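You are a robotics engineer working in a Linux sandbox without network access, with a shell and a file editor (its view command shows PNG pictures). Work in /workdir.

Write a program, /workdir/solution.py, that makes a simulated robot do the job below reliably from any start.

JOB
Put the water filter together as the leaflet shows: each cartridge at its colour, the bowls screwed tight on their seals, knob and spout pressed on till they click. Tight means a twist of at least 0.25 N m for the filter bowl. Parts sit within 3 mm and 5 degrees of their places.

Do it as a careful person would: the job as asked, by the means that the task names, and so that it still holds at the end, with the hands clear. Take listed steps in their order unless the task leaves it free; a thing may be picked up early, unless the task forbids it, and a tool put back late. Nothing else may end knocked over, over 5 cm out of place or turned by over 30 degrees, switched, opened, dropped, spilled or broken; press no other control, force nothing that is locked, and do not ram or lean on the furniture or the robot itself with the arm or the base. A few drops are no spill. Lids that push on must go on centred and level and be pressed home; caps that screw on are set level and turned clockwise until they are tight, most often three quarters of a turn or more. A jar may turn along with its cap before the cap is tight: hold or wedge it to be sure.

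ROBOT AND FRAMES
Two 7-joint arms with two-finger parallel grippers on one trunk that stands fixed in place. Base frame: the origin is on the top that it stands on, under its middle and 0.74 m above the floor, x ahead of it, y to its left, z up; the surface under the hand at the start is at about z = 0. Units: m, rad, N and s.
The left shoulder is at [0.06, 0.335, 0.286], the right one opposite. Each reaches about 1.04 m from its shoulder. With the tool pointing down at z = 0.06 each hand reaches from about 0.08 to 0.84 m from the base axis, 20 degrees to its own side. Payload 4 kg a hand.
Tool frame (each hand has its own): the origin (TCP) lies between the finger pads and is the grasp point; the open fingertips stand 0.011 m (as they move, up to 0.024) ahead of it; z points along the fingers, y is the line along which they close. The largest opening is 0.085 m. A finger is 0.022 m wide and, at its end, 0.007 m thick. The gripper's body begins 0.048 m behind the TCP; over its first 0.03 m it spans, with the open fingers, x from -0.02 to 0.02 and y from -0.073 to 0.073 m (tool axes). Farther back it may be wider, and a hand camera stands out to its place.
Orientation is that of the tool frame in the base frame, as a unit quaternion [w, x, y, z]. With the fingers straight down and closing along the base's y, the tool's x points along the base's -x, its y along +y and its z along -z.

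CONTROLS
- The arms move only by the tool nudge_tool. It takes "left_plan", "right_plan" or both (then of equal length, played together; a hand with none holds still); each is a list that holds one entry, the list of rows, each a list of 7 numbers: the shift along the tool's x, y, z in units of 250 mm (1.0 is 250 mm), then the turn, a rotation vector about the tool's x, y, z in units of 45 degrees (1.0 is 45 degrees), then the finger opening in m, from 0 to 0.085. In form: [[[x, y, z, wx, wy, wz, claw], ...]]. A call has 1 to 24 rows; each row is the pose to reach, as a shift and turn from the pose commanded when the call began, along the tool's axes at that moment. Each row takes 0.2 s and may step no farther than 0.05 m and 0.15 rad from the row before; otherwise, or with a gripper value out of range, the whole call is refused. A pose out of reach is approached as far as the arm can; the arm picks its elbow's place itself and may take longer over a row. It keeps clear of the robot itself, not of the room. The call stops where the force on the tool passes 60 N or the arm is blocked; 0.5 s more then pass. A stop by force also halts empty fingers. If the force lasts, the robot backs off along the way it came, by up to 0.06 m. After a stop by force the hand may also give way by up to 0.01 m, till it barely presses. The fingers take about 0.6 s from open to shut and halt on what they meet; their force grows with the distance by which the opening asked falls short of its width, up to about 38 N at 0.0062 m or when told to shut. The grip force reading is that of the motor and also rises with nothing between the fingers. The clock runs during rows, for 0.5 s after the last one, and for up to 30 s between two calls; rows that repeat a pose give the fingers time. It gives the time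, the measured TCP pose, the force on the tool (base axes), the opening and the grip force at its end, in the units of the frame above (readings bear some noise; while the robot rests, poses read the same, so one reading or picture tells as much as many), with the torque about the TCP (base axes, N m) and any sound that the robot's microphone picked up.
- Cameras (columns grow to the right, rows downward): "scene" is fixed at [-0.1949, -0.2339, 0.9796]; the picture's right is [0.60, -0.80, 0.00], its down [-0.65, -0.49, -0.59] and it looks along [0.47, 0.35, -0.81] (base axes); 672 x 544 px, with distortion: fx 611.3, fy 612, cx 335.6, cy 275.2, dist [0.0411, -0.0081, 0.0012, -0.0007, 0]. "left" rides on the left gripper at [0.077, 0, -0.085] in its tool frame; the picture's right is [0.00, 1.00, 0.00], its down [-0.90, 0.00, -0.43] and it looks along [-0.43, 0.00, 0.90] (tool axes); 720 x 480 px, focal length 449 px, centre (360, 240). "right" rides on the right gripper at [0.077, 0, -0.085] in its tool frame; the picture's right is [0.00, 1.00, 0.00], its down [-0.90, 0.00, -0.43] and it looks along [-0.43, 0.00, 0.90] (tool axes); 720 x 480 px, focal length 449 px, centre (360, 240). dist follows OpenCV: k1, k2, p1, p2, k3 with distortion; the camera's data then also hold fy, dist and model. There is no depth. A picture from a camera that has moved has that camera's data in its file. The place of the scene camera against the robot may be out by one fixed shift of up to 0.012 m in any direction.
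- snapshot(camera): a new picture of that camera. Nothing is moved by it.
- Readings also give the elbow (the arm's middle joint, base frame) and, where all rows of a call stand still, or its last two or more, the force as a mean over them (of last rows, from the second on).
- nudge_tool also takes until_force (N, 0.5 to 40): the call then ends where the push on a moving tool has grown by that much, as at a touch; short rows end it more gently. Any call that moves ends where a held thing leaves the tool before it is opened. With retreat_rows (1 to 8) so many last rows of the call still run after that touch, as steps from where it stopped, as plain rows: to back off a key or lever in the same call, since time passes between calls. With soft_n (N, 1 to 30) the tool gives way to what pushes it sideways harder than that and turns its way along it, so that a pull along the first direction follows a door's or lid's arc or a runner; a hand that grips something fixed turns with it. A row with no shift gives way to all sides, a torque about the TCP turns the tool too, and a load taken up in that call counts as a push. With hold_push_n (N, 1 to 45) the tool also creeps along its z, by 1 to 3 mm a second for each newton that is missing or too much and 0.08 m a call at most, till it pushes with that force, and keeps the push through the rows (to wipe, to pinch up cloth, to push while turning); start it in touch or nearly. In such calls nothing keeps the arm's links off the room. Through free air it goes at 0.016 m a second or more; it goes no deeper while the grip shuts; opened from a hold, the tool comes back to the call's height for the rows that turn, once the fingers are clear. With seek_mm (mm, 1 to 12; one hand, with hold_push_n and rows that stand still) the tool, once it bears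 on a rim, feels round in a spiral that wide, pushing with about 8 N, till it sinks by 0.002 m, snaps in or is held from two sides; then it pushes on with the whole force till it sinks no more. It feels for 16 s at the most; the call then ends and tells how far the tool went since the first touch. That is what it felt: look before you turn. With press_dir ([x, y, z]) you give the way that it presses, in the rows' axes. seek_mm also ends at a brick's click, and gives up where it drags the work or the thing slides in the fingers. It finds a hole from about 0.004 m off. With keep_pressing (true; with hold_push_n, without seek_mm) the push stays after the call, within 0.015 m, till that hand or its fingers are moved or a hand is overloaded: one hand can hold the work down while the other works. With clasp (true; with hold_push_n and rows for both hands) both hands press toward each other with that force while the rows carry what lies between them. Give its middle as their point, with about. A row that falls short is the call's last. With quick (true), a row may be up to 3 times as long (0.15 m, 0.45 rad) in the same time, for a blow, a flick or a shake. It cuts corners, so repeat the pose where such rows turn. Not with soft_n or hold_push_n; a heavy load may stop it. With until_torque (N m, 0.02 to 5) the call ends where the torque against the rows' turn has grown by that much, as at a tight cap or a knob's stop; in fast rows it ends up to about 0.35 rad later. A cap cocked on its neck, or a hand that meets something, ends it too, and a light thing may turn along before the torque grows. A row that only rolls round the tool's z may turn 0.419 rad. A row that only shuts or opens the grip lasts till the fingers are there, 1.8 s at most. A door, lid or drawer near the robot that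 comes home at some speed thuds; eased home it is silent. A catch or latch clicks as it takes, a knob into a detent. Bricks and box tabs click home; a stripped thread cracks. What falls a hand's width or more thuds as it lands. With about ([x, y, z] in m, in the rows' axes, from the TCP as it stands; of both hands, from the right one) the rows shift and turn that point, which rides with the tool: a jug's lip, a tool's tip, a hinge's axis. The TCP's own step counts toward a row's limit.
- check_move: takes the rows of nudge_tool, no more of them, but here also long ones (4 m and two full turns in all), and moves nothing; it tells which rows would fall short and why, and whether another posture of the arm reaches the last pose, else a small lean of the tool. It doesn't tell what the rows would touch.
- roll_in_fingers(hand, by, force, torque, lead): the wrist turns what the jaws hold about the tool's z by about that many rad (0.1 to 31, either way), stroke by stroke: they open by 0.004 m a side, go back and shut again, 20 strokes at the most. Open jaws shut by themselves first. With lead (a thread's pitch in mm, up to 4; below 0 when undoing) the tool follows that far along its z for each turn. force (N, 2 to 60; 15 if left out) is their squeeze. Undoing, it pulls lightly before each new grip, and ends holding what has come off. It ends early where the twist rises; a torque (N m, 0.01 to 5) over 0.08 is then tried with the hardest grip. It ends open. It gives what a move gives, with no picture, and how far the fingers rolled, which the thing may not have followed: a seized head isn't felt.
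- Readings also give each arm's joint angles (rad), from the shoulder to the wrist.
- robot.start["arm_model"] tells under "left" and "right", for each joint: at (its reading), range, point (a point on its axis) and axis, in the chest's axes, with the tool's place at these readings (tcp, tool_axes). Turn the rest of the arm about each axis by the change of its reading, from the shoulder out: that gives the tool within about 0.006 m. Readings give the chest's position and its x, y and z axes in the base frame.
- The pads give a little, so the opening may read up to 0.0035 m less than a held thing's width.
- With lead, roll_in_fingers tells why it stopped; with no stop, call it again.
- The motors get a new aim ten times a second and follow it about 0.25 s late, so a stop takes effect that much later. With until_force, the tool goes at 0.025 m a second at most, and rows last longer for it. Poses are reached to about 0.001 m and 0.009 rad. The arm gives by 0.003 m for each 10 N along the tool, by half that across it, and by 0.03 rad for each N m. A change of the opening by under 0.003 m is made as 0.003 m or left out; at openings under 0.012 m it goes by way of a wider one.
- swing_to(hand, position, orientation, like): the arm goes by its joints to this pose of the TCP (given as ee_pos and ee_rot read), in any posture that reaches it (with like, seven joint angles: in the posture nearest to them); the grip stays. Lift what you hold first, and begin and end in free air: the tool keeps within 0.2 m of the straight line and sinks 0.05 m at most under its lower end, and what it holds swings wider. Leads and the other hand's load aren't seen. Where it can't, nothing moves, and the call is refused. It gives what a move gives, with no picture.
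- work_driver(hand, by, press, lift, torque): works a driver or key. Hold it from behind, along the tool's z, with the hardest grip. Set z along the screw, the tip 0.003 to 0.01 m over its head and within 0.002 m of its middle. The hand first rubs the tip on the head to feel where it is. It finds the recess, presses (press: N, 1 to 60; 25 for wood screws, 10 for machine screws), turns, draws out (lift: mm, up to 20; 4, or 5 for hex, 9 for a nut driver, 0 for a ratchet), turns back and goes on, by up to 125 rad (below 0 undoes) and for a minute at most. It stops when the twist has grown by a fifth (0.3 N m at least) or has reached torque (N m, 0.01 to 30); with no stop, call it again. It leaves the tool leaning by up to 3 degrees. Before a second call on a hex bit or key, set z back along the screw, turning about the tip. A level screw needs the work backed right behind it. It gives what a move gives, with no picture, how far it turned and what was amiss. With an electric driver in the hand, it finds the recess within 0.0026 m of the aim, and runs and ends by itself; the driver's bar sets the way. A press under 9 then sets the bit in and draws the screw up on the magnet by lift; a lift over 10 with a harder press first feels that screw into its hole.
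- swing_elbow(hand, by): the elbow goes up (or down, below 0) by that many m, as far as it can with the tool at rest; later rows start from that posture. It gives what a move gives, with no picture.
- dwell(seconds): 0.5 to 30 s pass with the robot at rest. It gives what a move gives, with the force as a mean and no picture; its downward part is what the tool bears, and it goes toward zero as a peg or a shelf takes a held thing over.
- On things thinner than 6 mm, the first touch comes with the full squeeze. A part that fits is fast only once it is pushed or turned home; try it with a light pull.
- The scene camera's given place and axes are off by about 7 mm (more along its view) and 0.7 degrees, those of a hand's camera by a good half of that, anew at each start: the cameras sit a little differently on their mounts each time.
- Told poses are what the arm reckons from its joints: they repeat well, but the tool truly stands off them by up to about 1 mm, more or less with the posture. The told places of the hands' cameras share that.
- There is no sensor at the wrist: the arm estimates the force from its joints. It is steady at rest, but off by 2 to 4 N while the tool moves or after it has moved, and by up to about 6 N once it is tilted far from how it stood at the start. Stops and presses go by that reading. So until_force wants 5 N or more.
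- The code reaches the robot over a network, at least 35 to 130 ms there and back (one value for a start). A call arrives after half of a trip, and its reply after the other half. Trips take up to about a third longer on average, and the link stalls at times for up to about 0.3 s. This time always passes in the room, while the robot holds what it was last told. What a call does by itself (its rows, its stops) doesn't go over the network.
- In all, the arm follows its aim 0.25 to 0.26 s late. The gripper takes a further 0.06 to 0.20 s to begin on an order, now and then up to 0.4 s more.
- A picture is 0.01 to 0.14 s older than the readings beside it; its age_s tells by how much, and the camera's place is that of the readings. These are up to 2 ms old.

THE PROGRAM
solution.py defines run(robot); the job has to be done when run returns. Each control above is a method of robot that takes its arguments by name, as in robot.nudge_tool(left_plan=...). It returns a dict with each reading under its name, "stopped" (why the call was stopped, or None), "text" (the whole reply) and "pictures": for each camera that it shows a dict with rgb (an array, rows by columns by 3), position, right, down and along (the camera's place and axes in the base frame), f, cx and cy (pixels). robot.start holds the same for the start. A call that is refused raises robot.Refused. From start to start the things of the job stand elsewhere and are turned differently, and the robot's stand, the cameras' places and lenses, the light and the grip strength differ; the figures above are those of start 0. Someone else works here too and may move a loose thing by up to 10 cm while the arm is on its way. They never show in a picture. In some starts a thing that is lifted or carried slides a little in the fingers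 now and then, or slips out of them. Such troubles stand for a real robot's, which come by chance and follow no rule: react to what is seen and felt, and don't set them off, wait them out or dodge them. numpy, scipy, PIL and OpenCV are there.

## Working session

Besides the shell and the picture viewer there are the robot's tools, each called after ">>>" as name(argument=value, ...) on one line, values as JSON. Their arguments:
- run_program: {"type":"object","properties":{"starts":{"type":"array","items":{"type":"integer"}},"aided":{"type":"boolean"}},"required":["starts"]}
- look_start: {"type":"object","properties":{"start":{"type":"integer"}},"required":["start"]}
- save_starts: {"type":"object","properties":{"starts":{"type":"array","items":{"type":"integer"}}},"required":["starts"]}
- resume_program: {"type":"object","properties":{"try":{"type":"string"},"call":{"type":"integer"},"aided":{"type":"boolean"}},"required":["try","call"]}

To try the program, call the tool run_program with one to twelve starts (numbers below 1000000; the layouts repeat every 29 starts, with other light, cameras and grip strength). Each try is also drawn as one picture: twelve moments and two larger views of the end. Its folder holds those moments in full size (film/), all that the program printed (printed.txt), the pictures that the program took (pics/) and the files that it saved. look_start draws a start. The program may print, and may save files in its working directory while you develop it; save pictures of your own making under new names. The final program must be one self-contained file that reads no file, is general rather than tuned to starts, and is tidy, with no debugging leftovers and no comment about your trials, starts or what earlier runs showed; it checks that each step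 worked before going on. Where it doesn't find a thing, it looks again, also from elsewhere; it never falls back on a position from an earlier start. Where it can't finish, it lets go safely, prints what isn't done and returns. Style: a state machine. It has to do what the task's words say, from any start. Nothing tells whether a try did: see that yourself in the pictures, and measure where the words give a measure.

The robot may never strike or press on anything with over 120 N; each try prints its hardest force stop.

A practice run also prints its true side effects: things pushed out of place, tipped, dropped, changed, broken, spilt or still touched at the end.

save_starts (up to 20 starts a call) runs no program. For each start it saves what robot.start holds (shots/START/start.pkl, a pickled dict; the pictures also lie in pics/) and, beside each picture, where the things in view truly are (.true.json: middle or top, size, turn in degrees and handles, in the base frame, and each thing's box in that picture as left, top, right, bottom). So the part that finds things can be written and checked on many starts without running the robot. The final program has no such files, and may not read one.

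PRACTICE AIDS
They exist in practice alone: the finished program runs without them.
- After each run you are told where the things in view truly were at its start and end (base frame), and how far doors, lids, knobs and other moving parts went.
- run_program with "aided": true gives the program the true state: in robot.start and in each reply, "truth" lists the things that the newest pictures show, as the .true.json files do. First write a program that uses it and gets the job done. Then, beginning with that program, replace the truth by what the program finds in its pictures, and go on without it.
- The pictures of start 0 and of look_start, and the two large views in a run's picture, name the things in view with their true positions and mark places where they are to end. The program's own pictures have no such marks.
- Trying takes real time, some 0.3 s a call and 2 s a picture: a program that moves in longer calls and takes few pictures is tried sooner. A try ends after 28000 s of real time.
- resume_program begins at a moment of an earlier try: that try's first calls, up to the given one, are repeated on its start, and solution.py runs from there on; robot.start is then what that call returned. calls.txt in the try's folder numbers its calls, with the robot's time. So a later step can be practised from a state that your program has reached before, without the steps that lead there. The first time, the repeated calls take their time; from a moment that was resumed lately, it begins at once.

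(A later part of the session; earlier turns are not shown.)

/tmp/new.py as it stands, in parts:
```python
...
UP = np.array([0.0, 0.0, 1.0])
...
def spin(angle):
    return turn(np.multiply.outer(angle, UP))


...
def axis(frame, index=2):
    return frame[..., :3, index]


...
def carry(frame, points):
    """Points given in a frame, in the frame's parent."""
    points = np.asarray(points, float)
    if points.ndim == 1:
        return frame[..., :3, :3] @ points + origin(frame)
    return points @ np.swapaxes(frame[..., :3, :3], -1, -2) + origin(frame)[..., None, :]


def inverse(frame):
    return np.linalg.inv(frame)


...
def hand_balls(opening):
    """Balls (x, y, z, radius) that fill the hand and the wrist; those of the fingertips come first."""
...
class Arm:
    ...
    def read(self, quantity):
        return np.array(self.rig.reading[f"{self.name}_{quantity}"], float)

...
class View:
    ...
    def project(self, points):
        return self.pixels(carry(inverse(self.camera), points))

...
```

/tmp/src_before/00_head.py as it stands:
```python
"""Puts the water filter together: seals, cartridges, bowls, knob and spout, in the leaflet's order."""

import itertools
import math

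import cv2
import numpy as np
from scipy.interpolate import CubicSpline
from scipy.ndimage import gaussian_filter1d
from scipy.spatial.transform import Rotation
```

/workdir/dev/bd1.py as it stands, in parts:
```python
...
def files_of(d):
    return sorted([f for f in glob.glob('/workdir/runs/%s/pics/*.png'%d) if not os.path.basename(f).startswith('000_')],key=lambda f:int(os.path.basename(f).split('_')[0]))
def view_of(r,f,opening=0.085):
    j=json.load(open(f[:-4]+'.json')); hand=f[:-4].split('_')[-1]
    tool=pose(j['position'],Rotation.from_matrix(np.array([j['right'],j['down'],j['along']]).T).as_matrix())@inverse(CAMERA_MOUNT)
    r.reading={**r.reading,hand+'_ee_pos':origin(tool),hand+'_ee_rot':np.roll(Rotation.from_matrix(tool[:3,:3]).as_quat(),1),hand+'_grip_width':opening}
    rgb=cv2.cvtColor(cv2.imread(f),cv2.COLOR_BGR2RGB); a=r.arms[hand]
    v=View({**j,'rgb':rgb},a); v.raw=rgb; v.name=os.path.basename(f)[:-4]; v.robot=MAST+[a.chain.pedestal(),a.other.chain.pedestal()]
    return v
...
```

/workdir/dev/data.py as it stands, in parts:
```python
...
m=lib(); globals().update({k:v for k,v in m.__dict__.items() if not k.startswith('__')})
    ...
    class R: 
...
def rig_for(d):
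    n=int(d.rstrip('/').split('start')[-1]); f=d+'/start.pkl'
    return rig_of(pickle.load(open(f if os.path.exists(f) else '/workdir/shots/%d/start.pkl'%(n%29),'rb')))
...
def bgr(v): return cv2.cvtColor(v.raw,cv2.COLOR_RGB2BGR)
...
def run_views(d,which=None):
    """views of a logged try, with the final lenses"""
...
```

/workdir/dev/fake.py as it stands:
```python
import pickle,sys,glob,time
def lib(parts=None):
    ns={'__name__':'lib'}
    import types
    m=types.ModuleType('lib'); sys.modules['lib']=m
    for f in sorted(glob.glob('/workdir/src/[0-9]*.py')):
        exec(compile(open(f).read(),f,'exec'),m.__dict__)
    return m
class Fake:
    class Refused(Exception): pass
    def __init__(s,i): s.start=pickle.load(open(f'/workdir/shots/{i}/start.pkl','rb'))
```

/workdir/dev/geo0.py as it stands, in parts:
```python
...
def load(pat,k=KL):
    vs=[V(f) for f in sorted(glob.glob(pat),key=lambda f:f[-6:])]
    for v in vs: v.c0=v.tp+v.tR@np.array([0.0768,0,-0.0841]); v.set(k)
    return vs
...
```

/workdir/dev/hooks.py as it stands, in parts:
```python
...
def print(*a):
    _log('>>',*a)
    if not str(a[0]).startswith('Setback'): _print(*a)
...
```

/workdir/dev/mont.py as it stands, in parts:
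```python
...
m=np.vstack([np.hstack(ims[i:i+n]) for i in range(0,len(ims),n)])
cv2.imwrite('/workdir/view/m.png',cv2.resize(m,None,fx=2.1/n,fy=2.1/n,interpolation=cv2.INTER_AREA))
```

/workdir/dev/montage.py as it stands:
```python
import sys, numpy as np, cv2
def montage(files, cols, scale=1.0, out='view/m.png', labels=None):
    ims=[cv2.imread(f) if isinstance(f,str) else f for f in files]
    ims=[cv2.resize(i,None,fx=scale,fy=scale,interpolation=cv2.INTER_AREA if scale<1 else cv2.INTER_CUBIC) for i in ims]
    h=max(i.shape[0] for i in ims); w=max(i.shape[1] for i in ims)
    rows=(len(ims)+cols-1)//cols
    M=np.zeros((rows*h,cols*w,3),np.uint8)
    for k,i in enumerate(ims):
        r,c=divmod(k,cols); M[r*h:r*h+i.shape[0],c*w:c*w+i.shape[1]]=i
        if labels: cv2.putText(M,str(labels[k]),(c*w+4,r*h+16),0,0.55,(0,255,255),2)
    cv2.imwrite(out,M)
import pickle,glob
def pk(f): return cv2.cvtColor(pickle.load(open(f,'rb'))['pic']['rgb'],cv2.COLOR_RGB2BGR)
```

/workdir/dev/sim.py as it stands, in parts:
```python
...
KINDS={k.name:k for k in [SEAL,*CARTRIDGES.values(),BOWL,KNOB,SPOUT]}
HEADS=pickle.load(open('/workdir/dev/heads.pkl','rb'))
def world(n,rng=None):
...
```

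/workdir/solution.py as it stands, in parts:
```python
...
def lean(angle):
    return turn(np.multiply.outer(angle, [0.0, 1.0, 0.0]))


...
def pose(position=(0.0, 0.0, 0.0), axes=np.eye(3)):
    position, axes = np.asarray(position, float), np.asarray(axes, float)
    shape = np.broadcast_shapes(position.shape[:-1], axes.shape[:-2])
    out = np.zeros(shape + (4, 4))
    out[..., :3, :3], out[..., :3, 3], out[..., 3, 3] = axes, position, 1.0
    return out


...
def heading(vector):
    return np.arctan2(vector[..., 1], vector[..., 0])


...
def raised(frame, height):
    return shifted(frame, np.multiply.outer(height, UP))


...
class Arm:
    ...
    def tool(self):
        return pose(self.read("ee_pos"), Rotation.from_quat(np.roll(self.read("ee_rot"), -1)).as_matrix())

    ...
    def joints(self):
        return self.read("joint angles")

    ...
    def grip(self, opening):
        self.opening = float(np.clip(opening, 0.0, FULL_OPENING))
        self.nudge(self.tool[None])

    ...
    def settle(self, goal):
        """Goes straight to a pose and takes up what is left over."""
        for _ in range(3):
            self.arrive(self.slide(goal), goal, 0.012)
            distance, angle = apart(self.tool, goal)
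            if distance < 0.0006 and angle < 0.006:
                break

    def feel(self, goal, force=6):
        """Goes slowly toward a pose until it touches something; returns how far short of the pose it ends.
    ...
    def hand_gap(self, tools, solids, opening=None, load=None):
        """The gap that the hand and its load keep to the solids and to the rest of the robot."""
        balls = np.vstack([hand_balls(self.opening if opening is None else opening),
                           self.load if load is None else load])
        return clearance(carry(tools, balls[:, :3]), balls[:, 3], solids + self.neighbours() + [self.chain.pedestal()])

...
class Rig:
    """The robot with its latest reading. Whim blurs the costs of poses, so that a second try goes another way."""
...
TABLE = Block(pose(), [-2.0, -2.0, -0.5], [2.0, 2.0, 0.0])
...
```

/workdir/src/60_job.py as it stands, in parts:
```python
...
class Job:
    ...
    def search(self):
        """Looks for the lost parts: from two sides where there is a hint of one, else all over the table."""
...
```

```bash
cd /workdir/dev && cat > /tmp/a.py <<'EOF'
import sys; sys.path.insert(0,'/workdir/dev')
from bd1 import *
d='097_start624'; r=rig_for('/workdir/runs/'+d); ims=[]
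pts=np.array([[0.363,-0.37,0.0],[0.318,-0.42,0.0],[0.39,-0.49,0.0]])
for f in files_of(d):
    j=json.load(open(f[:-4]+'.json')); R=np.array([j['right'],j['down'],j['along']]); s=(pts-np.array(j['position']))@R.T; px=s[:,:2]/s[:,2:]*j['f']+[360,240]
    if (s[:2,2]>0.05).all() and (px[:2,0]>30).all() and (px[:2,0]<690).all() and (px[:2,1]>10).all() and (px[:2,1]<330).all():
        im=cv2.imread(f)
        for p in px: cv2.circle(im,tuple(int(t) for t in p),9,(0,255,255),1)
        cv2.putText(im,os.path.basename(f),(3,28),0,1,(0,255,255),2); ims.append(im)
print(len(ims)); ims=ims[:2]+ims[-2:]
while len(ims)<4: ims.append(0*ims[0])
cv2.imwrite('/workdir/view/m.png',np.vstack([np.hstack(ims[:2]),np.hstack(ims[2:4])]))
EOF
python /tmp/a.py
```

```text
10
```

View /workdir/view/m.png

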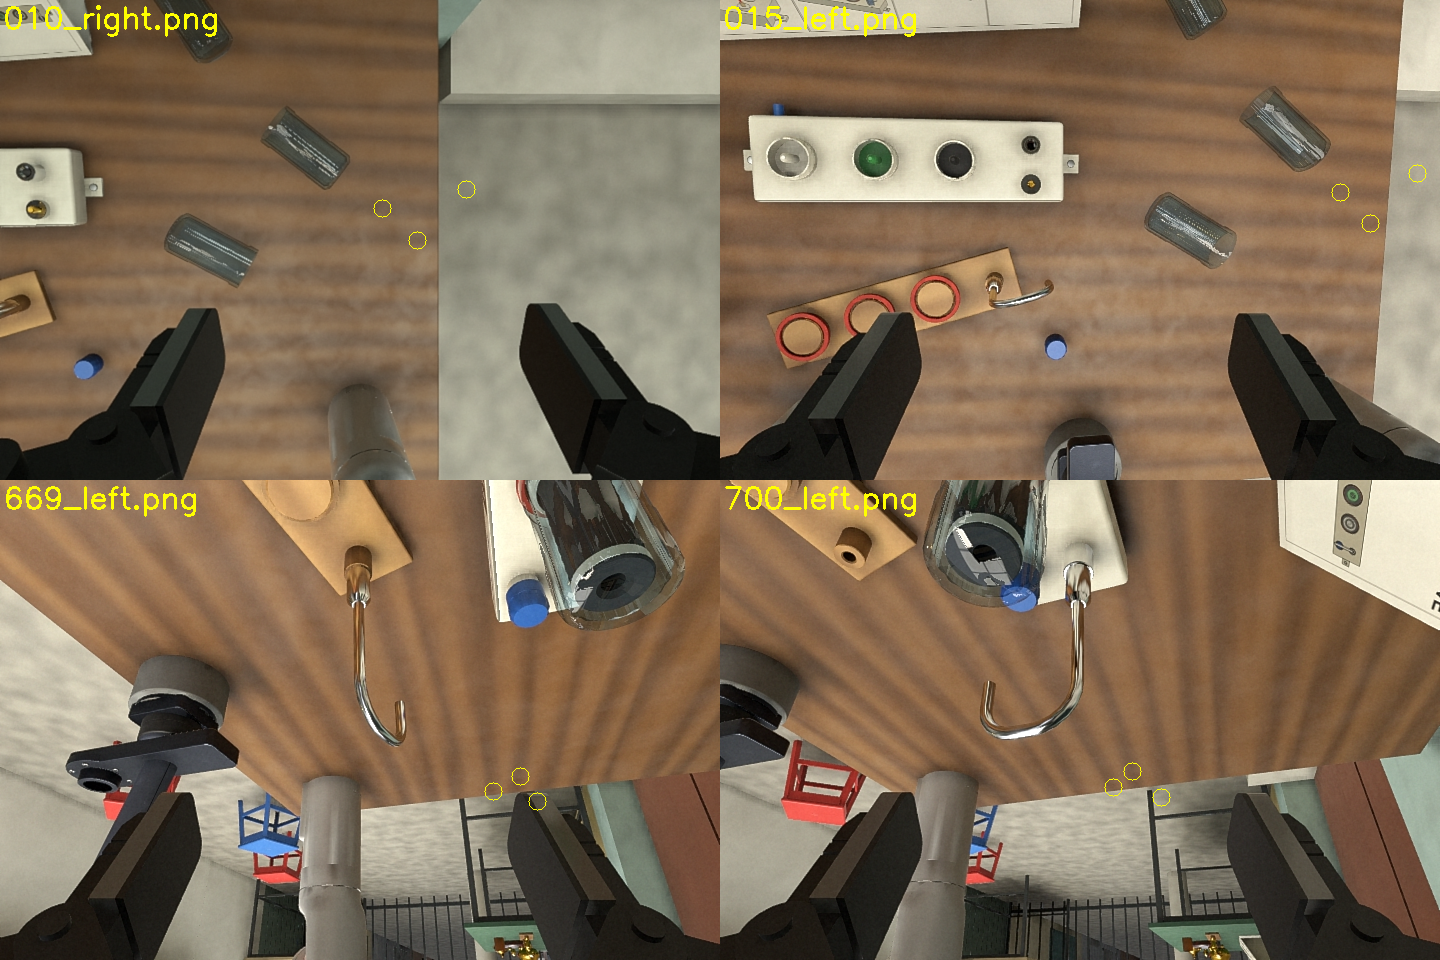

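```bash
cd /workdir && python - <<'EOF'
import glob,re,collections
C=collections.defaultdict(list)
for f in sorted(glob.glob('runs/0[4-9]*/log.txt')):
    L=open(f).read().split('\n'); step=''
    for i,l in enumerate(L):
        if 'examine [' in l: step=l.split('[')[1].split()[0]
        m=re.search(r'hold \[(.*)\] tilt (-?\d+)',l)
        if m and step=='bowl':
            nxt=[x for x in L[i+1:i+12] if 'feel short' in x or '>>' in x][:1]
            z=re.search(r'feel short (\S+) z (\S+)',nxt[0]) if nxt else None
            if z and float(z[2])<45: C[abs(int(m[2]))].append((float(z[1]),float(z[2]),f[5:17]))
for k in sorted(C): print(k,len(C[k]),'stopped:',[c for c in C[k] if c[0]>2.5][:12], [c for c in C[k]][:6] if k<=22 else '')
EOF
```

```text
15 33 stopped: [(3.2, 29.4, '060_start450'), (4.7, 30.1, '079_start553'), (8.9, 32.1, '086_start559'), (11.9, 32.5, '086_start559'), (15.4, 32.6, '086_start559'), (12.3, 31.8, '086_start559'), (10.0, 31.6, '086_start559'), (9.6, 31.9, '086_start559'), (14.9, 32.8, '086_start559'), (8.4, 31.5, '086_start559'), (10.9, 31.7, '086_start559'), (2.9, 29.3, '086_start566')] [(0.7, 29.1, '040_start248'), (1.1, 29.3, '040_start277'), (3.2, 29.4, '060_start450'), (0.8, 28.9, '060_start451'), (1.0, 29.1, '060_start457'), (1.3, 29.6, '061_start461')]
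30 20 stopped: [] 
35 9 stopped: [(10.3, 40.4, '064_start489')] 
40 13 stopped: [] 
50 77 stopped: [] 
60 56 stopped: [] 
62 14 stopped: [] 
65 4 stopped: [] 
75 24 stopped: [] 
85 54 stopped: [] 
90 11 stopped: [] 
115 3 stopped: [] 
130 1 stopped: [] 
```

```bash
cd /workdir/dev && cat > /tmp/a.py <<'EOF'
import sys; sys.path.insert(0,'/workdir/dev')
from data import *
import json
ims=[]
for mf in sorted(glob.glob('/workdir/runs/0[789]*/meta.pkl')):
    d=mf.split('/')[-2]; M=pickle.load(open(mf,'rb'))
    idx=[i for i,x in enumerate(M) if x['state']=='lower' and x['last'][x['hand']+'_grip_width']>0.08]
    if not idx: continue
    try:
      for v in run_views(d,idx[:1]):
        o=v.arm.other; p=v.project(carry(o.tool,[0,0,-0.09]))
        if not(60<p[0]<660 and 60<p[1]<330): continue
        im=bgr(v); im=np.clip(255*(im/255.)**0.55,0,255).astype(np.uint8); B=hand_balls(o.width); P=carry(o.tool,B[:,:3]); px=v.project(P); dist=carry(inverse(v.camera),P)[:,2]
        for p,z,r in list(zip(px,dist,B[:,3]))[16:]:
            if z>0.02: cv2.circle(im,tuple(int(t) for t in p),int(r*v.focal/z),(0,255,255),1)
        ring=0.0545*axis(spin(np.arange(24)*np.pi/12),0)-0.0835*UP
        for p in v.project(carry(o.tool,ring)): cv2.circle(im,tuple(int(t) for t in p),2,(0,0,255),-1)
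        ims.append(im)
    except Exception as e: print(d,e)
    if len(ims)>=4: break
print(len(ims))
while len(ims)<4: ims.append(0*ims[0])
cv2.imwrite('/workdir/view/m.png',np.vstack([np.hstack(ims[:2]),np.hstack(ims[2:4])]))
EOF
python /tmp/a.py
```

```text
1
```

View /workdir/view/m.png

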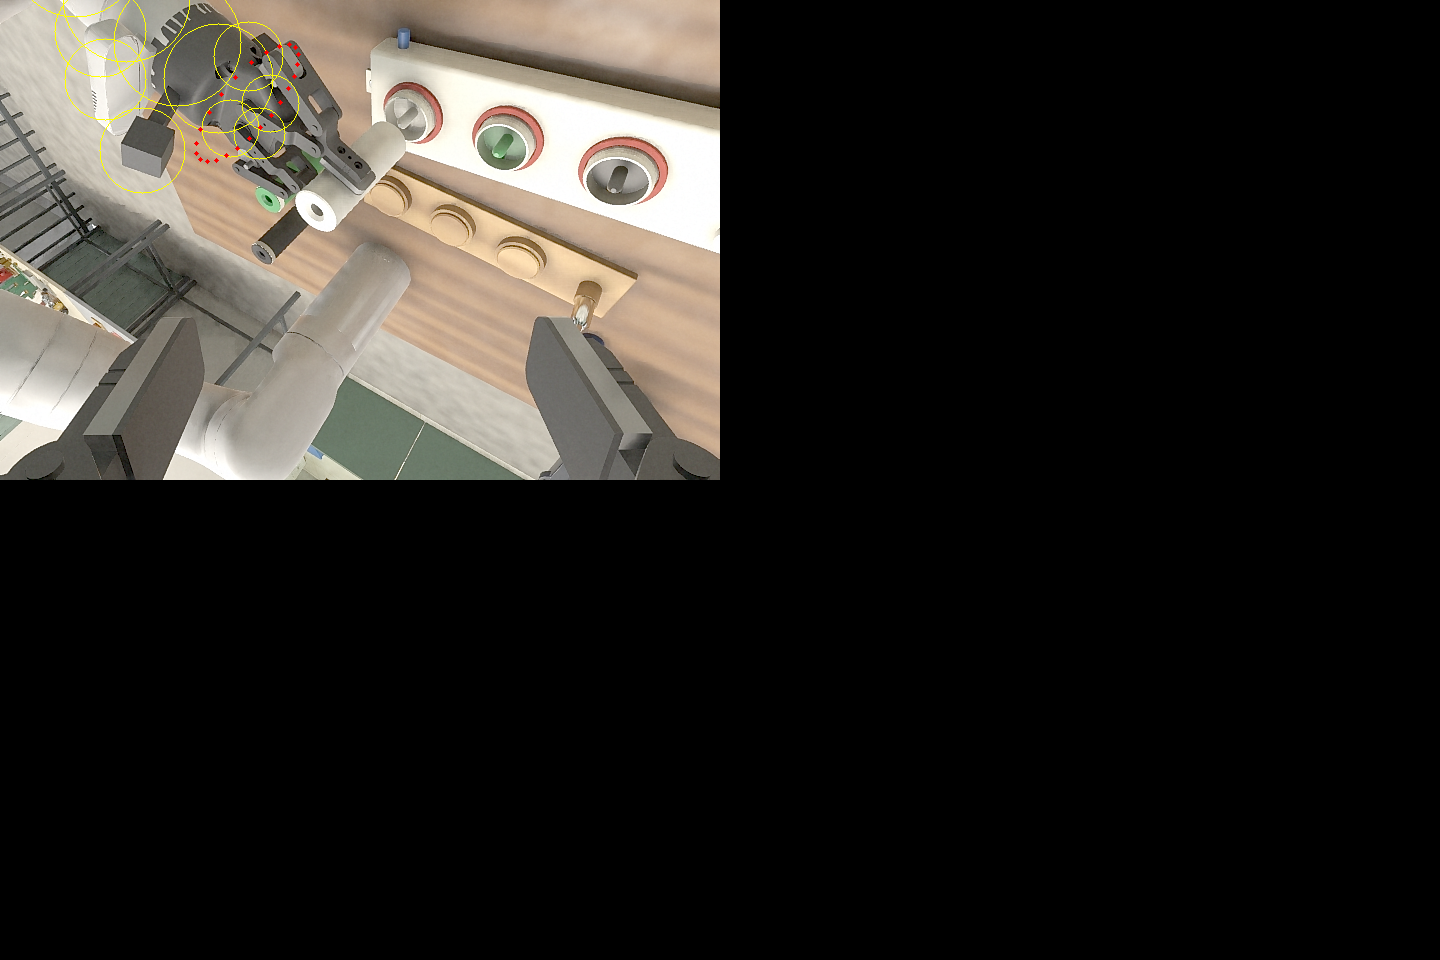

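```bash
cd /workdir && cat src/[0-9]*.py > solution.py && cat >> solution.py <<'EOF'


def run(robot):
    rig=Rig(robot); a=rig.arms['right']
    start=a.tool; bearing=heading(axis(start)); place=[0.375,-0.345]
    a.settle(raised(a.tool,0.05)); a.grip(0.0)
    j=a.joints[6]; a.settle(a.tool@pose(axes=spin(0.1))); sign=np.sign(a.joints[6]-j)
    for roll in (0,20,40,60,90):
      for pitch in (3,9,16):
        R=spin(bearing)@lean(np.radians(pitch))@np.array([[0,0,1.0],[0,-1,0],[1,0,0]])@spin(sign*np.radians(roll))
        a.settle(raised(a.tool,0.085-a.tool[2,3]))
        a.settle(pose([*place,0.085],R))
        s=a.feel(pose([*place,0.01],R)); z=a.tool[2,3]; gap=a.hand_gap(a.tool,[TABLE])
        print(roll,pitch,'down',(-a.tool[2,:3]).round(3).tolist(),'z %.4f model gap %.4f'%(z,gap))
    a.settle(raised(a.tool,0.05))
EOF
```

```text
(no output)
```

>>> resume_program(try="097_start624", call=456)

```text
start 624: the program ran to its end; ended at 1063 s after 104 calls; force stops 0; side effects: none; picture: runs/100_start624/film.png
truly, at the start (base frame, m): rubber seal middle [0.186, 0.337, 0.023], turned -75.0 degrees; white cartridge middle [0.406, 0.452, 0.052], turned 46.0 degrees; rubber seal middle [0.207, 0.26, 0.023], turned -75.0 degrees; green cartridge middle [0.533, 0.547, 0.052], turned -144.0 degrees; rubber seal middle [0.228, 0.182, 0.023], turned -75.0 degrees; black cartridge middle [0.212, 0.464, 0.052], turned 14.0 degrees; filter bowl middle [0.311, -0.138, 0.028], turned 150.0 degrees; filter bowl middle [0.605, -0.127, 0.028], turned -57.0 degrees; filter bowl middle [0.438, -0.266, 0.028], turned -39.0 degrees; spout middle [0.255, 0.082, 0.086], turned 15.0 degrees; tap knob middle [0.157, 0.034, 0.013], turned -166.0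 degrees; leaflet middle [0.641, 0.221, 0.133], turned -85.0 degrees; parts board middle [0.215, 0.229, 0.016], turned -75.0 degrees
truly, at the end (base frame, m): 
0 3 down [-0.998, 0.001, 0.061] z 0.0480 model gap 0.0094
0 9 down [-0.987, 0.001, 0.161] z 0.0388 model gap 0.0153
0 16 down [-0.961, 0.001, 0.277] z 0.0277 model gap 0.0107
20 3 down [-0.938, -0.343, 0.052] z 0.0507 model gap 0.0108
20 9 down [-0.928, -0.34, 0.156] z 0.0416 model gap 0.0175
20 16 down [-0.902, -0.331, 0.278] z 0.0300 model gap 0.0123
40 3 down [-0.767, -0.639, 0.056] z 0.0463 model gap 0.0020
40 9 down [-0.76, -0.631, 0.156] z 0.0379 model gap 0.0035
40 16 down [-0.737, -0.615, 0.281] z 0.0291 model gap 0.0052
60 3 down [-0.5, -0.864, 0.059] z 0.0547 model gap 0.0018
60 9 down [-0.496, -0.853, 0.163] z 0.0479 model gap 0.0053
60 16 down [-0.48, -0.833, 0.275] z 0.0398 model gap 0.0084
90 3 down [0.005, -0.998, 0.055] z 0.0577 model gap -0.0010
90 9 down [-0.004, -0.988, 0.157] z 0.0504 model gap 0.0018
90 16 down [-0.003, -0.962, 0.272] z 0.0417 model gap 0.0050
```

```bash
cd /workdir; ls src dev | head -100; wc -l src/*; grep -n "def hand_balls" -A45 src/20_arm.py
```

```text
dev:
base.py
bd1.py
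bd2.py
bd3.py
bd4.py
bd5.py
bd6.py
bd7.py
boards.pkl
build.sh
c1.py
c10.py
c11.py
c2.py
c3.py
c4.py
c5.py
c6.py
c7.py
c8.py
c9.py
col.py
d1.py
data.py
dg1.py
e1.py
e2.py
e3.py
e4.py
e5.py
e6.py
e_a.py
ed.py
f1.py
f2.py
f3.py
f4.py
f5.py
f6.py
f7.py
fake.py
final_057.py
final_066.py
final_072.py
final_091.py
final_092.py
final_094.py
final_097.py
g1.py
g2.py
g3.py
g4.py
g5.py
geo0.py
heads.pkl
hooks.py
k0.pkl
kin.py
lastpics.py
ld.py
lf1.py
lf2.py
lint.py
m1.py
mc.py
mc2.py
mc3.py
mc4.py
mem.py
mkres.py
mont.py
montage.py
o_bd.py
o_cap.py
o_d1.py
o_d2.py
o_d3.py
o_d4.py
o_d5.py
o_dr.py
o_drop.py
o_fall.py
o_ks.py
o_lf.py
o_miss.py
o_mix.py
o_noseal.py
o_res.py
o_s.py
o_sd.py
o_seals.py
o_so.py
p1.py
pr1.py
pr2.py
pr3.py
pr4.py
pr5.py
q1.py
    12 src/00_head.py
   175 src/10_geometry.py
   408 src/20_arm.py
    94 src/30_views.py
   212 src/32_outlines.py
   149 src/40_things.py
   366 src/45_finding.py
   220 src/50_scene.py
   211 src/55_plans.py
   702 src/60_job.py
  2549 total
19:def hand_balls(opening):
20-    """Balls (x, y, z, radius) that fill the hand and the wrist; those of the fingertips come first."""
21-    tip, half = fingertip(opening), opening / 2
22-    pairs = [(x, half + 0.0035, tip - back, 0.0037) for x in (-0.008, 0.008) for back in (0.0037, 0.014)]
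23-    pairs += [(x, half + 0.007, tip - 0.027, 0.007) for x in (-0.005, 0.005)]
24-    pairs += [(0.0, half + 0.013, tip - 0.045, 0.016), (0.0, 0.033 + opening / 4, -0.062, 0.021),
25-              (0.0, 0.018, -0.069, 0.021), (0.0, 0.04, -0.095, 0.024), (0.052, 0.022, -0.17, 0.03)]
26-    balls = [(x, sign * y, z, r) for x, y, z, r in pairs for sign in (-1, 1)]
27-    balls += [(0.085, 0.0, -0.1, 0.028), (0.0, 0.0, -0.115, 0.042)]
28-    balls += [(0.0, 0.0, -back, 0.048) for back in (0.155, 0.205, 0.255, WRIST_BACK)]
29-    return np.array(balls)
30-
31-
32-class Chain:
33-    """The kinematics of one arm, for many postures at once."""
34-
35-    def __init__(self, model, chest):
36-        self.rest = np.array(model["at"])
37-        self.low, self.high = np.array(model["range"]).T
38-        self.points = carry(chest, model["point"])
39-        self.axes = unit(np.array(model["axis"]) @ chest[:3, :3].T)
40-        self.tool = chest @ pose(model["tcp"], np.array(model["tool_axes"]).T)
41-        self.shoulder = np.append(self.points[0, :2], self.points[1, 2])
42-        self.cross = np.swapaxes(np.cross(self.axes[:, None], np.eye(3)), 1, 2)
43-
44-    def forward(self, joints):
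45-        """The tool's poses, and the joints' points and axes."""
46-        change = joints - self.rest
47-        sines, cosines = np.sin(change)[..., None, None], np.cos(change)[..., None, None]
48-        turns = np.eye(3) + sines * self.cross + (1 - cosines) * (self.cross @ self.cross)
49-        points, axes = np.empty((2, len(joints), 7, 3))
50-        rotation, shift = np.eye(3), np.zeros(3)
51-        for j in range(7):
52-            points[:, j], axes[:, j] = rotation @ self.points[j] + shift, rotation @ self.axes[j]
53-            rotation = rotation @ turns[:, j]
54-            shift = points[:, j] - rotation @ self.points[j]
55-        return pose(shift, rotation) @ self.tool, points, axes
56-
57-    def step(self, joints, goals, damping, pull=None):
58-        """One least-motion step toward the goals, and the error before it."""
59-        tool, points, axes = self.forward(joints)
60-        twist = turn_vector(goals[:, :3, :3] @ np.swapaxes(tool[:, :3, :3], 1, 2))
61-        error = np.concatenate([origin(goals) - origin(tool), 0.3 * twist], axis=1)
62-        moves = np.concatenate([np.cross(axes, origin(tool)[:, None] - points), 0.3 * axes], axis=2)
63-        free = np.zeros_like(joints) if pull is None else pull
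64-        wanted = error - np.einsum("kj,kji->ki", free, moves)
```

```bash
cd /workdir; cat src/00_head.py src/20_arm.py
```

```text
"""Puts the water filter together: seals, cartridges, bowls, knob and spout, in the leaflet's order."""

import contextlib
import itertools
import math

import cv2
import numpy as np
from scipy.interpolate import CubicSpline
from scipy.ndimage import gaussian_filter1d
from scipy.spatial.transform import Rotation

# ---------------------------------------------------------------- the arms

FULL_OPENING = 0.085
NO_LOAD = np.zeros((0, 4))
LINK_RADII = np.array([0.055] * 4 + [0.064] + [0.055] * 5)
WRIST_BACK = 0.3095
DETOURS = (0.0, 0.0, 0.15, 0.3, 0.3, 0.5, 0.5)
CAMERA_MOUNT = pose([0.0768, 0.0, -0.0845], lean(-math.asin(0.43)) @ spin(np.pi / 2))
MAST = [Rod([0, 0, 0], [0, 0, 0.05], 0.052), Block(pose(), [-0.12, -0.03, 0.0], [0.06, 0.03, 0.125]),
        Rod([0.0, 0, 0.11], [-0.15, 0, 0.7], 0.024), Block(pose(), [-0.19, -0.08, 0.68], [-0.03, 0.08, 0.93])]


def fingertip(opening):
    """How far the fingertips stand ahead of the TCP."""
    side = max(opening / 2 - 0.0049, 0.0)
    return min(math.sqrt(0.0571 ** 2 - side ** 2) - 0.032, 0.024)


def hand_balls(opening):
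    """Balls (x, y, z, radius) that fill the hand and the wrist; those of the fingertips come first."""
    tip, half = fingertip(opening), opening / 2
    pairs = [(x, half + 0.0035, tip - back, 0.0037) for x in (-0.008, 0.008) for back in (0.0037, 0.014)]
    pairs += [(x, half + 0.007, tip - 0.027, 0.007) for x in (-0.005, 0.005)]
    pairs += [(0.0, half + 0.013, tip - 0.045, 0.016), (0.0, 0.033 + opening / 4, -0.062, 0.021),
              (0.0, 0.018, -0.069, 0.021), (0.0, 0.04, -0.095, 0.024), (0.052, 0.022, -0.17, 0.03)]
    balls = [(x, sign * y, z, r) for x, y, z, r in pairs for sign in (-1, 1)]
    balls += [(0.085, 0.0, -0.1, 0.028), (0.0, 0.0, -0.115, 0.042)]
    balls += [(0.0, 0.0, -back, 0.048) for back in (0.155, 0.205, 0.255, WRIST_BACK)]
    return np.array(balls)


class Chain:
    """The kinematics of one arm, for many postures at once."""

    def __init__(self, model, chest):
        self.rest = np.array(model["at"])
        self.low, self.high = np.array(model["range"]).T
        self.points = carry(chest, model["point"])
        self.axes = unit(np.array(model["axis"]) @ chest[:3, :3].T)
        self.tool = chest @ pose(model["tcp"], np.array(model["tool_axes"]).T)
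        self.shoulder = np.append(self.points[0, :2], self.points[1, 2])
        self.cross = np.swapaxes(np.cross(self.axes[:, None], np.eye(3)), 1, 2)

    def forward(self, joints):
        """The tool's poses, and the joints' points and axes."""
        change = joints - self.rest
        sines, cosines = np.sin(change)[..., None, None], np.cos(change)[..., None, None]
        turns = np.eye(3) + sines * self.cross + (1 - cosines) * (self.cross @ self.cross)
        points, axes = np.empty((2, len(joints), 7, 3))
        rotation, shift = np.eye(3), np.zeros(3)
        for j in range(7):
            points[:, j], axes[:, j] = rotation @ self.points[j] + shift, rotation @ self.axes[j]
            rotation = rotation @ turns[:, j]
            shift = points[:, j] - rotation @ self.points[j]
        return pose(shift, rotation) @ self.tool, points, axes

    def step(self, joints, goals, damping, pull=None):
        """One least-motion step toward the goals, and the error before it."""
        tool, points, axes = self.forward(joints)
        twist = turn_vector(goals[:, :3, :3] @ np.swapaxes(tool[:, :3, :3], 1, 2))
        error = np.concatenate([origin(goals) - origin(tool), 0.3 * twist], axis=1)
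        moves = np.concatenate([np.cross(axes, origin(tool)[:, None] - points), 0.3 * axes], axis=2)
        free = np.zeros_like(joints) if pull is None else pull
        wanted = error - np.einsum("kj,kji->ki", free, moves)
        gram = np.swapaxes(moves, 1, 2) @ moves + damping ** 2 * np.eye(6)
        change = free + (moves @ np.linalg.solve(gram, wanted[..., None]))[..., 0]
        return joints + change / np.maximum(np.abs(change).max(axis=1, keepdims=True) / 0.5, 1.0), norm(error)

    def solve(self, goals):
        """Elbow-up postures for tool poses, and the room left to their joints (negative out of reach)."""
        wrist = origin(goals) - WRIST_BACK * axis(goals)
        joints = np.tile([0.0, 0.4, 0.0, 1.7, 0.0, 1.0, 0.0], (len(goals), 1))
        joints[:, 0] = heading(wrist - self.shoulder) * np.sign(self.axes[0, 2])
        for count in range(26):
            tool, _, axes = self.forward(joints)
            upright = turn(least_turn(axis(tool), axis(goals)))
            roll = turn_vector(goals[:, :3, :3] @ np.swapaxes(upright @ tool[:, :3, :3], 1, 2))
            sense = np.sum(axes[:, 6] * axis(tool), axis=1)
            joints[:, 6] = wrap(joints[:, 6] + sense * np.sum(roll * axis(goals), axis=1))
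            pull = -0.5 * joints * np.eye(7)[2] if count < 20 else None
            joints, error = self.step(joints, goals, 0.03 if count < 12 else 0.008, pull)
        return joints, np.where(error < 0.001, self.room(joints), -1.0)

    def follow(self, joints, paths):
        """The postures that the arm takes along paths (k, n, 4, 4), and how far it falls short."""
        joints = np.broadcast_to(joints, (len(paths), 7))
        postures, short = np.empty(paths.shape[:2] + (7,)), np.empty(paths.shape[:2])
        for i in range(paths.shape[1]):
            for _ in range(3):
                joints, short[:, i] = self.step(joints, paths[:, i], 0.004)
                if short[:, i].max() < 0.0015:
                    break
            postures[:, i] = joints
        return postures, short

    def room(self, joints):
        """How far, in rad, postures are from the nearest end of a joint or from a stretched arm."""
        ends = np.minimum(joints - self.low, self.high - joints).min(axis=-1)
        return np.minimum(ends, (joints[..., 3] - 0.15) / 2)

    def link_balls(self, joints):
        """The centres of balls that fill the upper arm and the forearm."""
        points = self.forward(joints.reshape(-1, 7))[1]
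        shares = np.linspace(0.25, 1.0, 5)[:, None]
        links = [points[:, a, None] + shares * (points[:, b, None] - points[:, a, None]) for a, b in ((1, 3), (3, 5))]
        return np.concatenate(links, axis=1).reshape(joints.shape[:-1] + (10, 3))

    def pedestal(self):
        return Rod(self.shoulder * [1, 1, 0], self.shoulder + 0.05 * UP, 0.052)

    def column(self):
        """The pedestal with the upper arm standing on it."""
        return Rod(self.shoulder * [1, 1, 0], self.shoulder + 0.48 * UP, 0.062)

    def solids(self, joints):
        tool, points, _ = (part[0] for part in self.forward(joints[None]))
        return [self.pedestal(), Rod(points[1], points[3] + 0.05 * unit(points[3] - points[1]), 0.058),
                Rod(points[3], points[5] + 0.04 * unit(points[5] - points[3]), 0.055),
                Rod(points[5], carry(tool, [0, 0, -0.15]), 0.05),
                Block(tool, [-0.04, -0.075, -0.2], [0.11, 0.075, 0.02])]

    def arcs(self, start, goal, long_roll, progress):
        """Poses from start to goal whose wrist circles the shoulder, rolling the short or the long way."""
        wrists = [origin(end) - WRIST_BACK * axis(end) - self.shoulder for end in (start, goal)]
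        bearings, radii = [heading(w) for w in wrists], [norm(w[:2]) for w in wrists]
        first, last = (spin(-bearing) @ end[:3, :3] for bearing, end in zip(bearings, (start, goal)))
        swing = least_turn(first[:, 2], last[:, 2])
        roll = turn_vector((turn(swing) @ first).T @ last)[2]
        roll -= long_roll * math.copysign(2 * np.pi, roll)
        bearing = bearings[0] + progress * wrap(bearings[1] - bearings[0])
        axes = spin(bearing) @ turn(np.multiply.outer(progress, swing)) @ first @ spin(progress * roll)
        radius = radii[0] + progress * (radii[1] - radii[0])
        places = self.shoulder + radius[..., None] * axis(spin(bearing), 0) + WRIST_BACK * axis(axes)
        places[..., 2] = start[2, 3] + progress * (goal[2, 3] - start[2, 3])
        return pose(places, axes)


class Arm:
    """One arm of the robot: its readings and its moves."""

    def __init__(self, rig, name):
        start = rig.reading
        self.rig, self.name = rig, name
        self.chain = Chain(start["arm_model"][name], pose(start["chest position"], np.array(start["chest axes"]).T))
        self.opening = FULL_OPENING
        self.load = NO_LOAD
        self.lens = pose()
        self.parked = False

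    def read(self, quantity):
        return np.array(self.rig.reading[f"{self.name}_{quantity}"], float)

    @property
    def tool(self):
        return pose(self.read("ee_pos"), Rotation.from_quat(np.roll(self.read("ee_rot"), -1)).as_matrix())

    @property
    def joints(self):
        return self.read("joint angles")

    @property
    def width(self):
        return float(self.read("grip_width"))

    @property
    def other(self):
        return self.rig.arms[HANDS[1 - HANDS.index(self.name)]]

    def rows(self, poses):
        relative = inverse(self.tool) @ poses
        twists = turn_vector(relative[:, :3, :3])
        for i in range(1, len(twists)):
            around = twists[i] - 2 * np.pi * unit(twists[i])
            if norm(around - twists[i - 1]) < norm(twists[i] - twists[i - 1]):
                twists[i] = around
        table = np.column_stack([origin(relative) / 0.25, twists / (np.pi / 4), np.full(len(poses), self.opening)])
        return {f"{self.name}_plan": [table.tolist()]}

    def command(self, control, **arguments):
        try:
            reply = getattr(self.rig.robot, control)(**arguments)
        except self.rig.robot.Refused as refusal:
            raise Refusal(f"{control} was refused: {refusal}") from None
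        if "left_ee_pos" in reply:
            self.rig.reading = reply
        self.rig.clicks += any(sound in str(reply.get("heard")) for sound in ("snap", "click"))
        if len(self.load) and "left the tool" in str(reply.get("stopped")):
            self.load = NO_LOAD
            raise Slip(f"the part slipped out of the {self.name} hand")
        return reply

    def snapshot(self):
        return View(self.command("snapshot", camera=self.name)["pictures"][self.name], self)

    def nudge(self, poses, **options):
        return self.command("nudge_tool", **self.rows(poses), **options)

    def grip(self, opening):
        self.opening = float(np.clip(opening, 0.0, FULL_OPENING))
        self.nudge(self.tool[None])

    def push(self, force, **options):
        """Creeps straight down until it pushes with that force."""
        self.nudge(np.tile(self.tool, (5, 1, 1)), hold_push_n=force, press_dir=(-self.tool[2, :3]).tolist(), **options)

    def play(self, path, step=0.045, twist=0.135, **options):
        """Goes along a path in even rows; returns the reply of the last call."""
        path = np.concatenate([self.tool[None], path])
        lengths, angles = apart(path[:-1], path[1:])
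        clock = np.append(0.0, np.cumsum(np.maximum(np.maximum(lengths / step, angles / twist), 1e-6)))
        count = math.ceil(clock[-1])
        where = np.interp(np.arange(1, count + 1) * clock[-1] / count, clock, np.arange(len(path)))
        index = np.minimum(where.astype(int), len(path) - 2)
        poses = between(path[index], path[index + 1], where - index)
        for chunk in np.array_split(poses, math.ceil(count / 22)):
            reply = self.nudge(chunk, **options)
            if reply["stopped"] or "out of reach" in reply["text"]:
                break
        return reply

    def slide(self, goal, step=0.03, **options):
        return self.play(goal[None], step, 0.1, **options)

    def glide(self, goal):
        """Goes straight to a pose in free air, unless it is there."""
        distance, angle = apart(self.tool, goal)
        if distance > 0.003 or angle > 0.015:
            self.arrive(self.slide(goal, 0.04), goal, 0.012)

    def settle(self, goal):
        """Goes straight to a pose and takes up what is left over."""
        for _ in range(3):
            self.arrive(self.slide(goal), goal, 0.012)
            distance, angle = apart(self.tool, goal)
            if distance < 0.0006 and angle < 0.006:
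                break

    def feel(self, goal, force=6):
        """Goes slowly toward a pose until it touches something; returns how far short of the pose it ends.

        The force reading wavers in motion, so a stop counts as a touch only if the hand then gets no farther.
        """
        short = np.inf
        for _ in range(3):
            reply = self.slide(goal, 0.004, until_force=force)
            if not reply["stopped"]:
                self.arrive(reply, goal)
            before, short = short, float(apart(self.tool, goal)[0])
            if not reply["stopped"] or short > before - 0.0015:
                break
        return short

    def arrive(self, reply, goal, slack=0.006):
        if reply["stopped"]:
            raise Setback(f"the {self.name} hand was stopped: {reply['stopped']}")
        distance, angle = apart(self.tool, goal)
        if distance > slack or angle > 0.03 + 3 * slack:
            raise Setback(f"the {self.name} hand fell short by {distance:.3f} m and {angle:.2f} rad")

    def neighbours(self):
        """The mast, and the room that the other arm takes when it is parked."""
        other = self.other
        return MAST + (other.chain.solids(other.joints) if other.parked else [other.chain.column()])

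    def hand_gap(self, tools, solids, opening=None, load=None):
        """The gap that the hand and its load keep to the solids and to the rest of the robot."""
        balls = np.vstack([hand_balls(self.opening if opening is None else opening),
                           self.load if load is None else load])
        return clearance(carry(tools, balls[:, :3]), balls[:, 3], solids + self.neighbours() + [self.chain.pedestal()])

    def link_gap(self, postures, solids):
        return clearance(self.chain.link_balls(postures), LINK_RADII, solids + self.neighbours())

    def passable(self, path):
        """Whether the robot itself expects to get along the path."""
        picks = np.unique(np.linspace(0, len(path) - 1, 22).round().astype(int))
        return "fall short" not in self.command("check_move", **self.rows(path[picks]))["text"]

    def feasible(self, joints, paths, solids):
        """The postures along paths (k, n, 4, 4) from a posture, and which of them the arm can take."""
        postures, short = self.chain.follow(joints, paths)
        good = (short < 0.002) & (self.chain.room(postures) > min(0.04, np.min(self.chain.room(joints)) - 0.02))
        good &= self.link_gap(postures, solids) > min(0.005, np.min(self.link_gap(joints, solids)) - 0.002)
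        good[:, 1:] &= np.abs(np.diff(postures, axis=1)).max(axis=2) < 0.6
        return postures, good

    def routes(self, start, joints, goal, solids):
        """Yields clear paths of the tool from start to goal with their last postures, the lowest first."""
        clock = np.linspace(0.0, 1.0, 36)
        hump = np.clip(np.minimum(clock, 1 - clock) / 0.2, 0.0, 1.0)
        progress = np.array([np.clip((clock - a) / (1 - a - b), 0.0, 1.0)
                             for a, b in ((0, 0), (0.2, 0), (0, 0.2), (0.2, 0.2))])
        flat = np.concatenate([self.chain.arcs(start, goal, long_roll, progress) for long_roll in (0, 1)])
        ends = self.hand_gap(np.stack([start, goal]), solids) - 0.002
        away = [norm(origin(flat) - origin(end)) for end in (start, goal)]
        for climb in (0.0, 0.03, 0.06, 0.1, 0.15, 0.21, 0.28, 0.36):
            rise = hump * np.maximum(min(start[2, 3], goal[2, 3]) + climb - flat[..., 2, 3], 0.0)
            if climb and not rise.any():
                continue
            paths = raised(flat, rise)
            needed = np.minimum(0.022, np.minimum(*(end + 0.15 * np.maximum(far, rise - 0.08)
                                                    for end, far in zip(ends, away))))
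            paths = paths[(self.hand_gap(paths, solids) >= needed).all(axis=1)]
            if len(paths):
                postures, good = self.feasible(joints, paths, solids)
                effort = np.abs(np.diff(postures, axis=1)).sum(axis=(1, 2))
                for k in sorted(np.flatnonzero(good.all(axis=1)), key=lambda k: effort[k])[:2]:
                    yield paths[k], postures[k, -1]

    def exits(self, tool, joints, solids):
        """Straight ways from a pose out into free air: the poses and postures at their ends, and their costs."""
        inward = unit((self.chain.shoulder - origin(tool)) * [1, 1, 0])
        ways = unit([UP, -axis(tool), UP - 0.9 * axis(tool), UP + inward, UP - inward])
        lengths = np.array([0.0, 0.02, 0.04, 0.07, 0.1, 0.14, 0.18, 0.23, 0.28])
        tools = shifted(tool, ways[:, None] * lengths[:, None])
        postures, good = self.feasible(joints, tools, solids)
        gaps = self.hand_gap(tools, solids)
        good = np.logical_and.accumulate(good & (gaps > min(gaps[0, 0], 0.01) - 0.002), axis=1) & (gaps > 0.03)
        good[1:, 0] = False
        return tools[good], postures[good], (lengths + 0.05 * np.arange(len(ways))[:, None])[good]

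    def swing_way(self, start, joints, goal, solids, detours=DETOURS):
        """A clear swing of the joints: the pose at which it begins, its postures and the pose at its end; or None."""
        upright, room = self.chain.solve(goal[None])
        outs, firsts, out_costs = self.exits(start, joints, solids)
        ins, lasts, in_costs = self.exits(goal, upright[0], solids)
        pairs, chance = np.argsort(out_costs[:, None] + in_costs, axis=None), np.random.default_rng(0)
        for number, detour in enumerate(detours if room[0] > 0 and len(pairs) else ()):
            i, j = divmod(pairs[np.sort(chance.integers(len(pairs), size=30))] if number else pairs[:20], len(ins))
            vias = (firsts[i] + lasts[j]) / 2 + detour * chance.normal(size=(len(i), 7))
            postures = np.hstack([np.linspace(a, b, 16, axis=1) for a, b in ((firsts[i], vias), (vias, lasts[j]))])
            tools = self.chain.forward(postures.reshape(-1, 7))[0].reshape(len(i), -1, 4, 4)
            clear = (self.hand_gap(tools, solids) > 0.028) & (self.link_gap(postures, solids) > 0.012)
            for k in np.flatnonzero(clear.all(axis=1) & (self.chain.room(vias) > 0.05)):
                return outs[i[k]], [vias[k], lasts[j[k]]][not detour:], ins[j[k]]
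        return None

    def has_way(self, start, goal, solids):
        """Whether the arm, standing upright at start, would get to the goal."""
        joints = self.chain.solve(start[None])[0][0]
        return bool(self.swing_way(start, joints, goal, solids) or next(self.routes(start, joints, goal, solids), None))

    def swing(self, posture):
        """Goes by the joints, in legs short enough to keep to the even way between the two postures."""
        legs = np.linspace(self.joints, posture, math.ceil(np.abs(posture - self.joints)[:6].max()) + 1)[1:]
        for joints, tool in zip(legs, self.chain.forward(legs)[0]):
            turning = np.roll(Rotation.from_matrix(tool[:3, :3]).as_quat(), 1)
            self.arrive(self.command("swing_to", hand=self.name, position=origin(tool).tolist(),
                                     orientation=turning.tolist(), like=joints.tolist()), tool, 0.02)

    def travel(self, goal, solids, detours=DETOURS):
        """Takes the hand to a pose through free air; False if there is no way.

        Along a path of the tool the arm drifts from its upright posture; where it would go too far, it swings instead.
        If the robot refuses a swing, one with a wider detour is tried.
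        """
        things, solids = solids, solids + self.other.chain.solids(self.other.joints)
        routes = list(itertools.islice(self.routes(self.tool, self.joints, goal, solids), 2))
        upright, room = (item[0] for item in self.chain.solve(goal[None]))
        for strict in (True, False):
            for path, posture in routes:
                drifted = abs(posture[2]) > 0.7 or abs(posture[4] - upright[4]) > 1.3
                cramped = self.chain.room(posture) < min(room, 0.3) - 0.08
                if not (strict and (drifted or cramped)) and self.passable(path):
                    self.parked = False
                    self.arrive(self.play(path), goal, 0.04)
                    self.glide(goal)
                    return True
            if strict and (way := self.swing_way(self.tool, self.joints, goal, solids, detours)):
                self.parked = False
                self.glide(way[0])
                try:
                    for posture in way[1]:
                        self.swing(posture)
                except Refusal:
                    return self.travel(goal, things, detours[3:])
                self.glide(way[2])
                self.glide(goal)
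                return True
        return False

    def strain(self, tools, solids, opening, load=NO_LOAD, margin=0.002):
        """The cost of holding each row of poses (k, n, 4, 4), endless where it can't be, and the first postures."""
        cost, postures = np.full(len(tools), np.inf), np.zeros((len(tools), 7))
        wrists = norm(origin(tools) - WRIST_BACK * axis(tools) - self.chain.shoulder)
        able = np.flatnonzero(((wrists > 0.24) & (wrists < 0.74)).all(axis=1))
        gap = self.hand_gap(tools[able], solids, opening, load).min(axis=1)
        able, gap = able[gap > margin], gap[gap > margin]
        if len(able):
            joints, room = self.chain.solve(tools[able, 0])
            rest, short = self.chain.follow(joints, tools[able])
            room = np.minimum(room, np.where(short.max(axis=1) < 0.002, self.chain.room(rest).min(axis=1), -1.0))
            links = self.link_gap(rest, solids).min(axis=1)
            price = 3 * ramp(gap, 0.016, 0.0) + 2 * ramp(room, 0.35, 0.0) + ramp(links, 0.04, 0.0)
            price += self.rig.whim * self.rig.chance.random(len(able))
            cost[able], postures[able] = np.where((room > 0.045) & (links > 0.008), price, np.inf), joints
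        return cost, postures


class Rig:
    """The robot with its latest reading. Whim blurs the costs of poses, so that a second try goes another way."""

    def __init__(self, robot):
        self.robot, self.reading, self.clicks = robot, robot.start, 0
        self.whim, self.chance = 0.0, np.random.default_rng(0)
        self.arms = {name: Arm(self, name) for name in HANDS}
```

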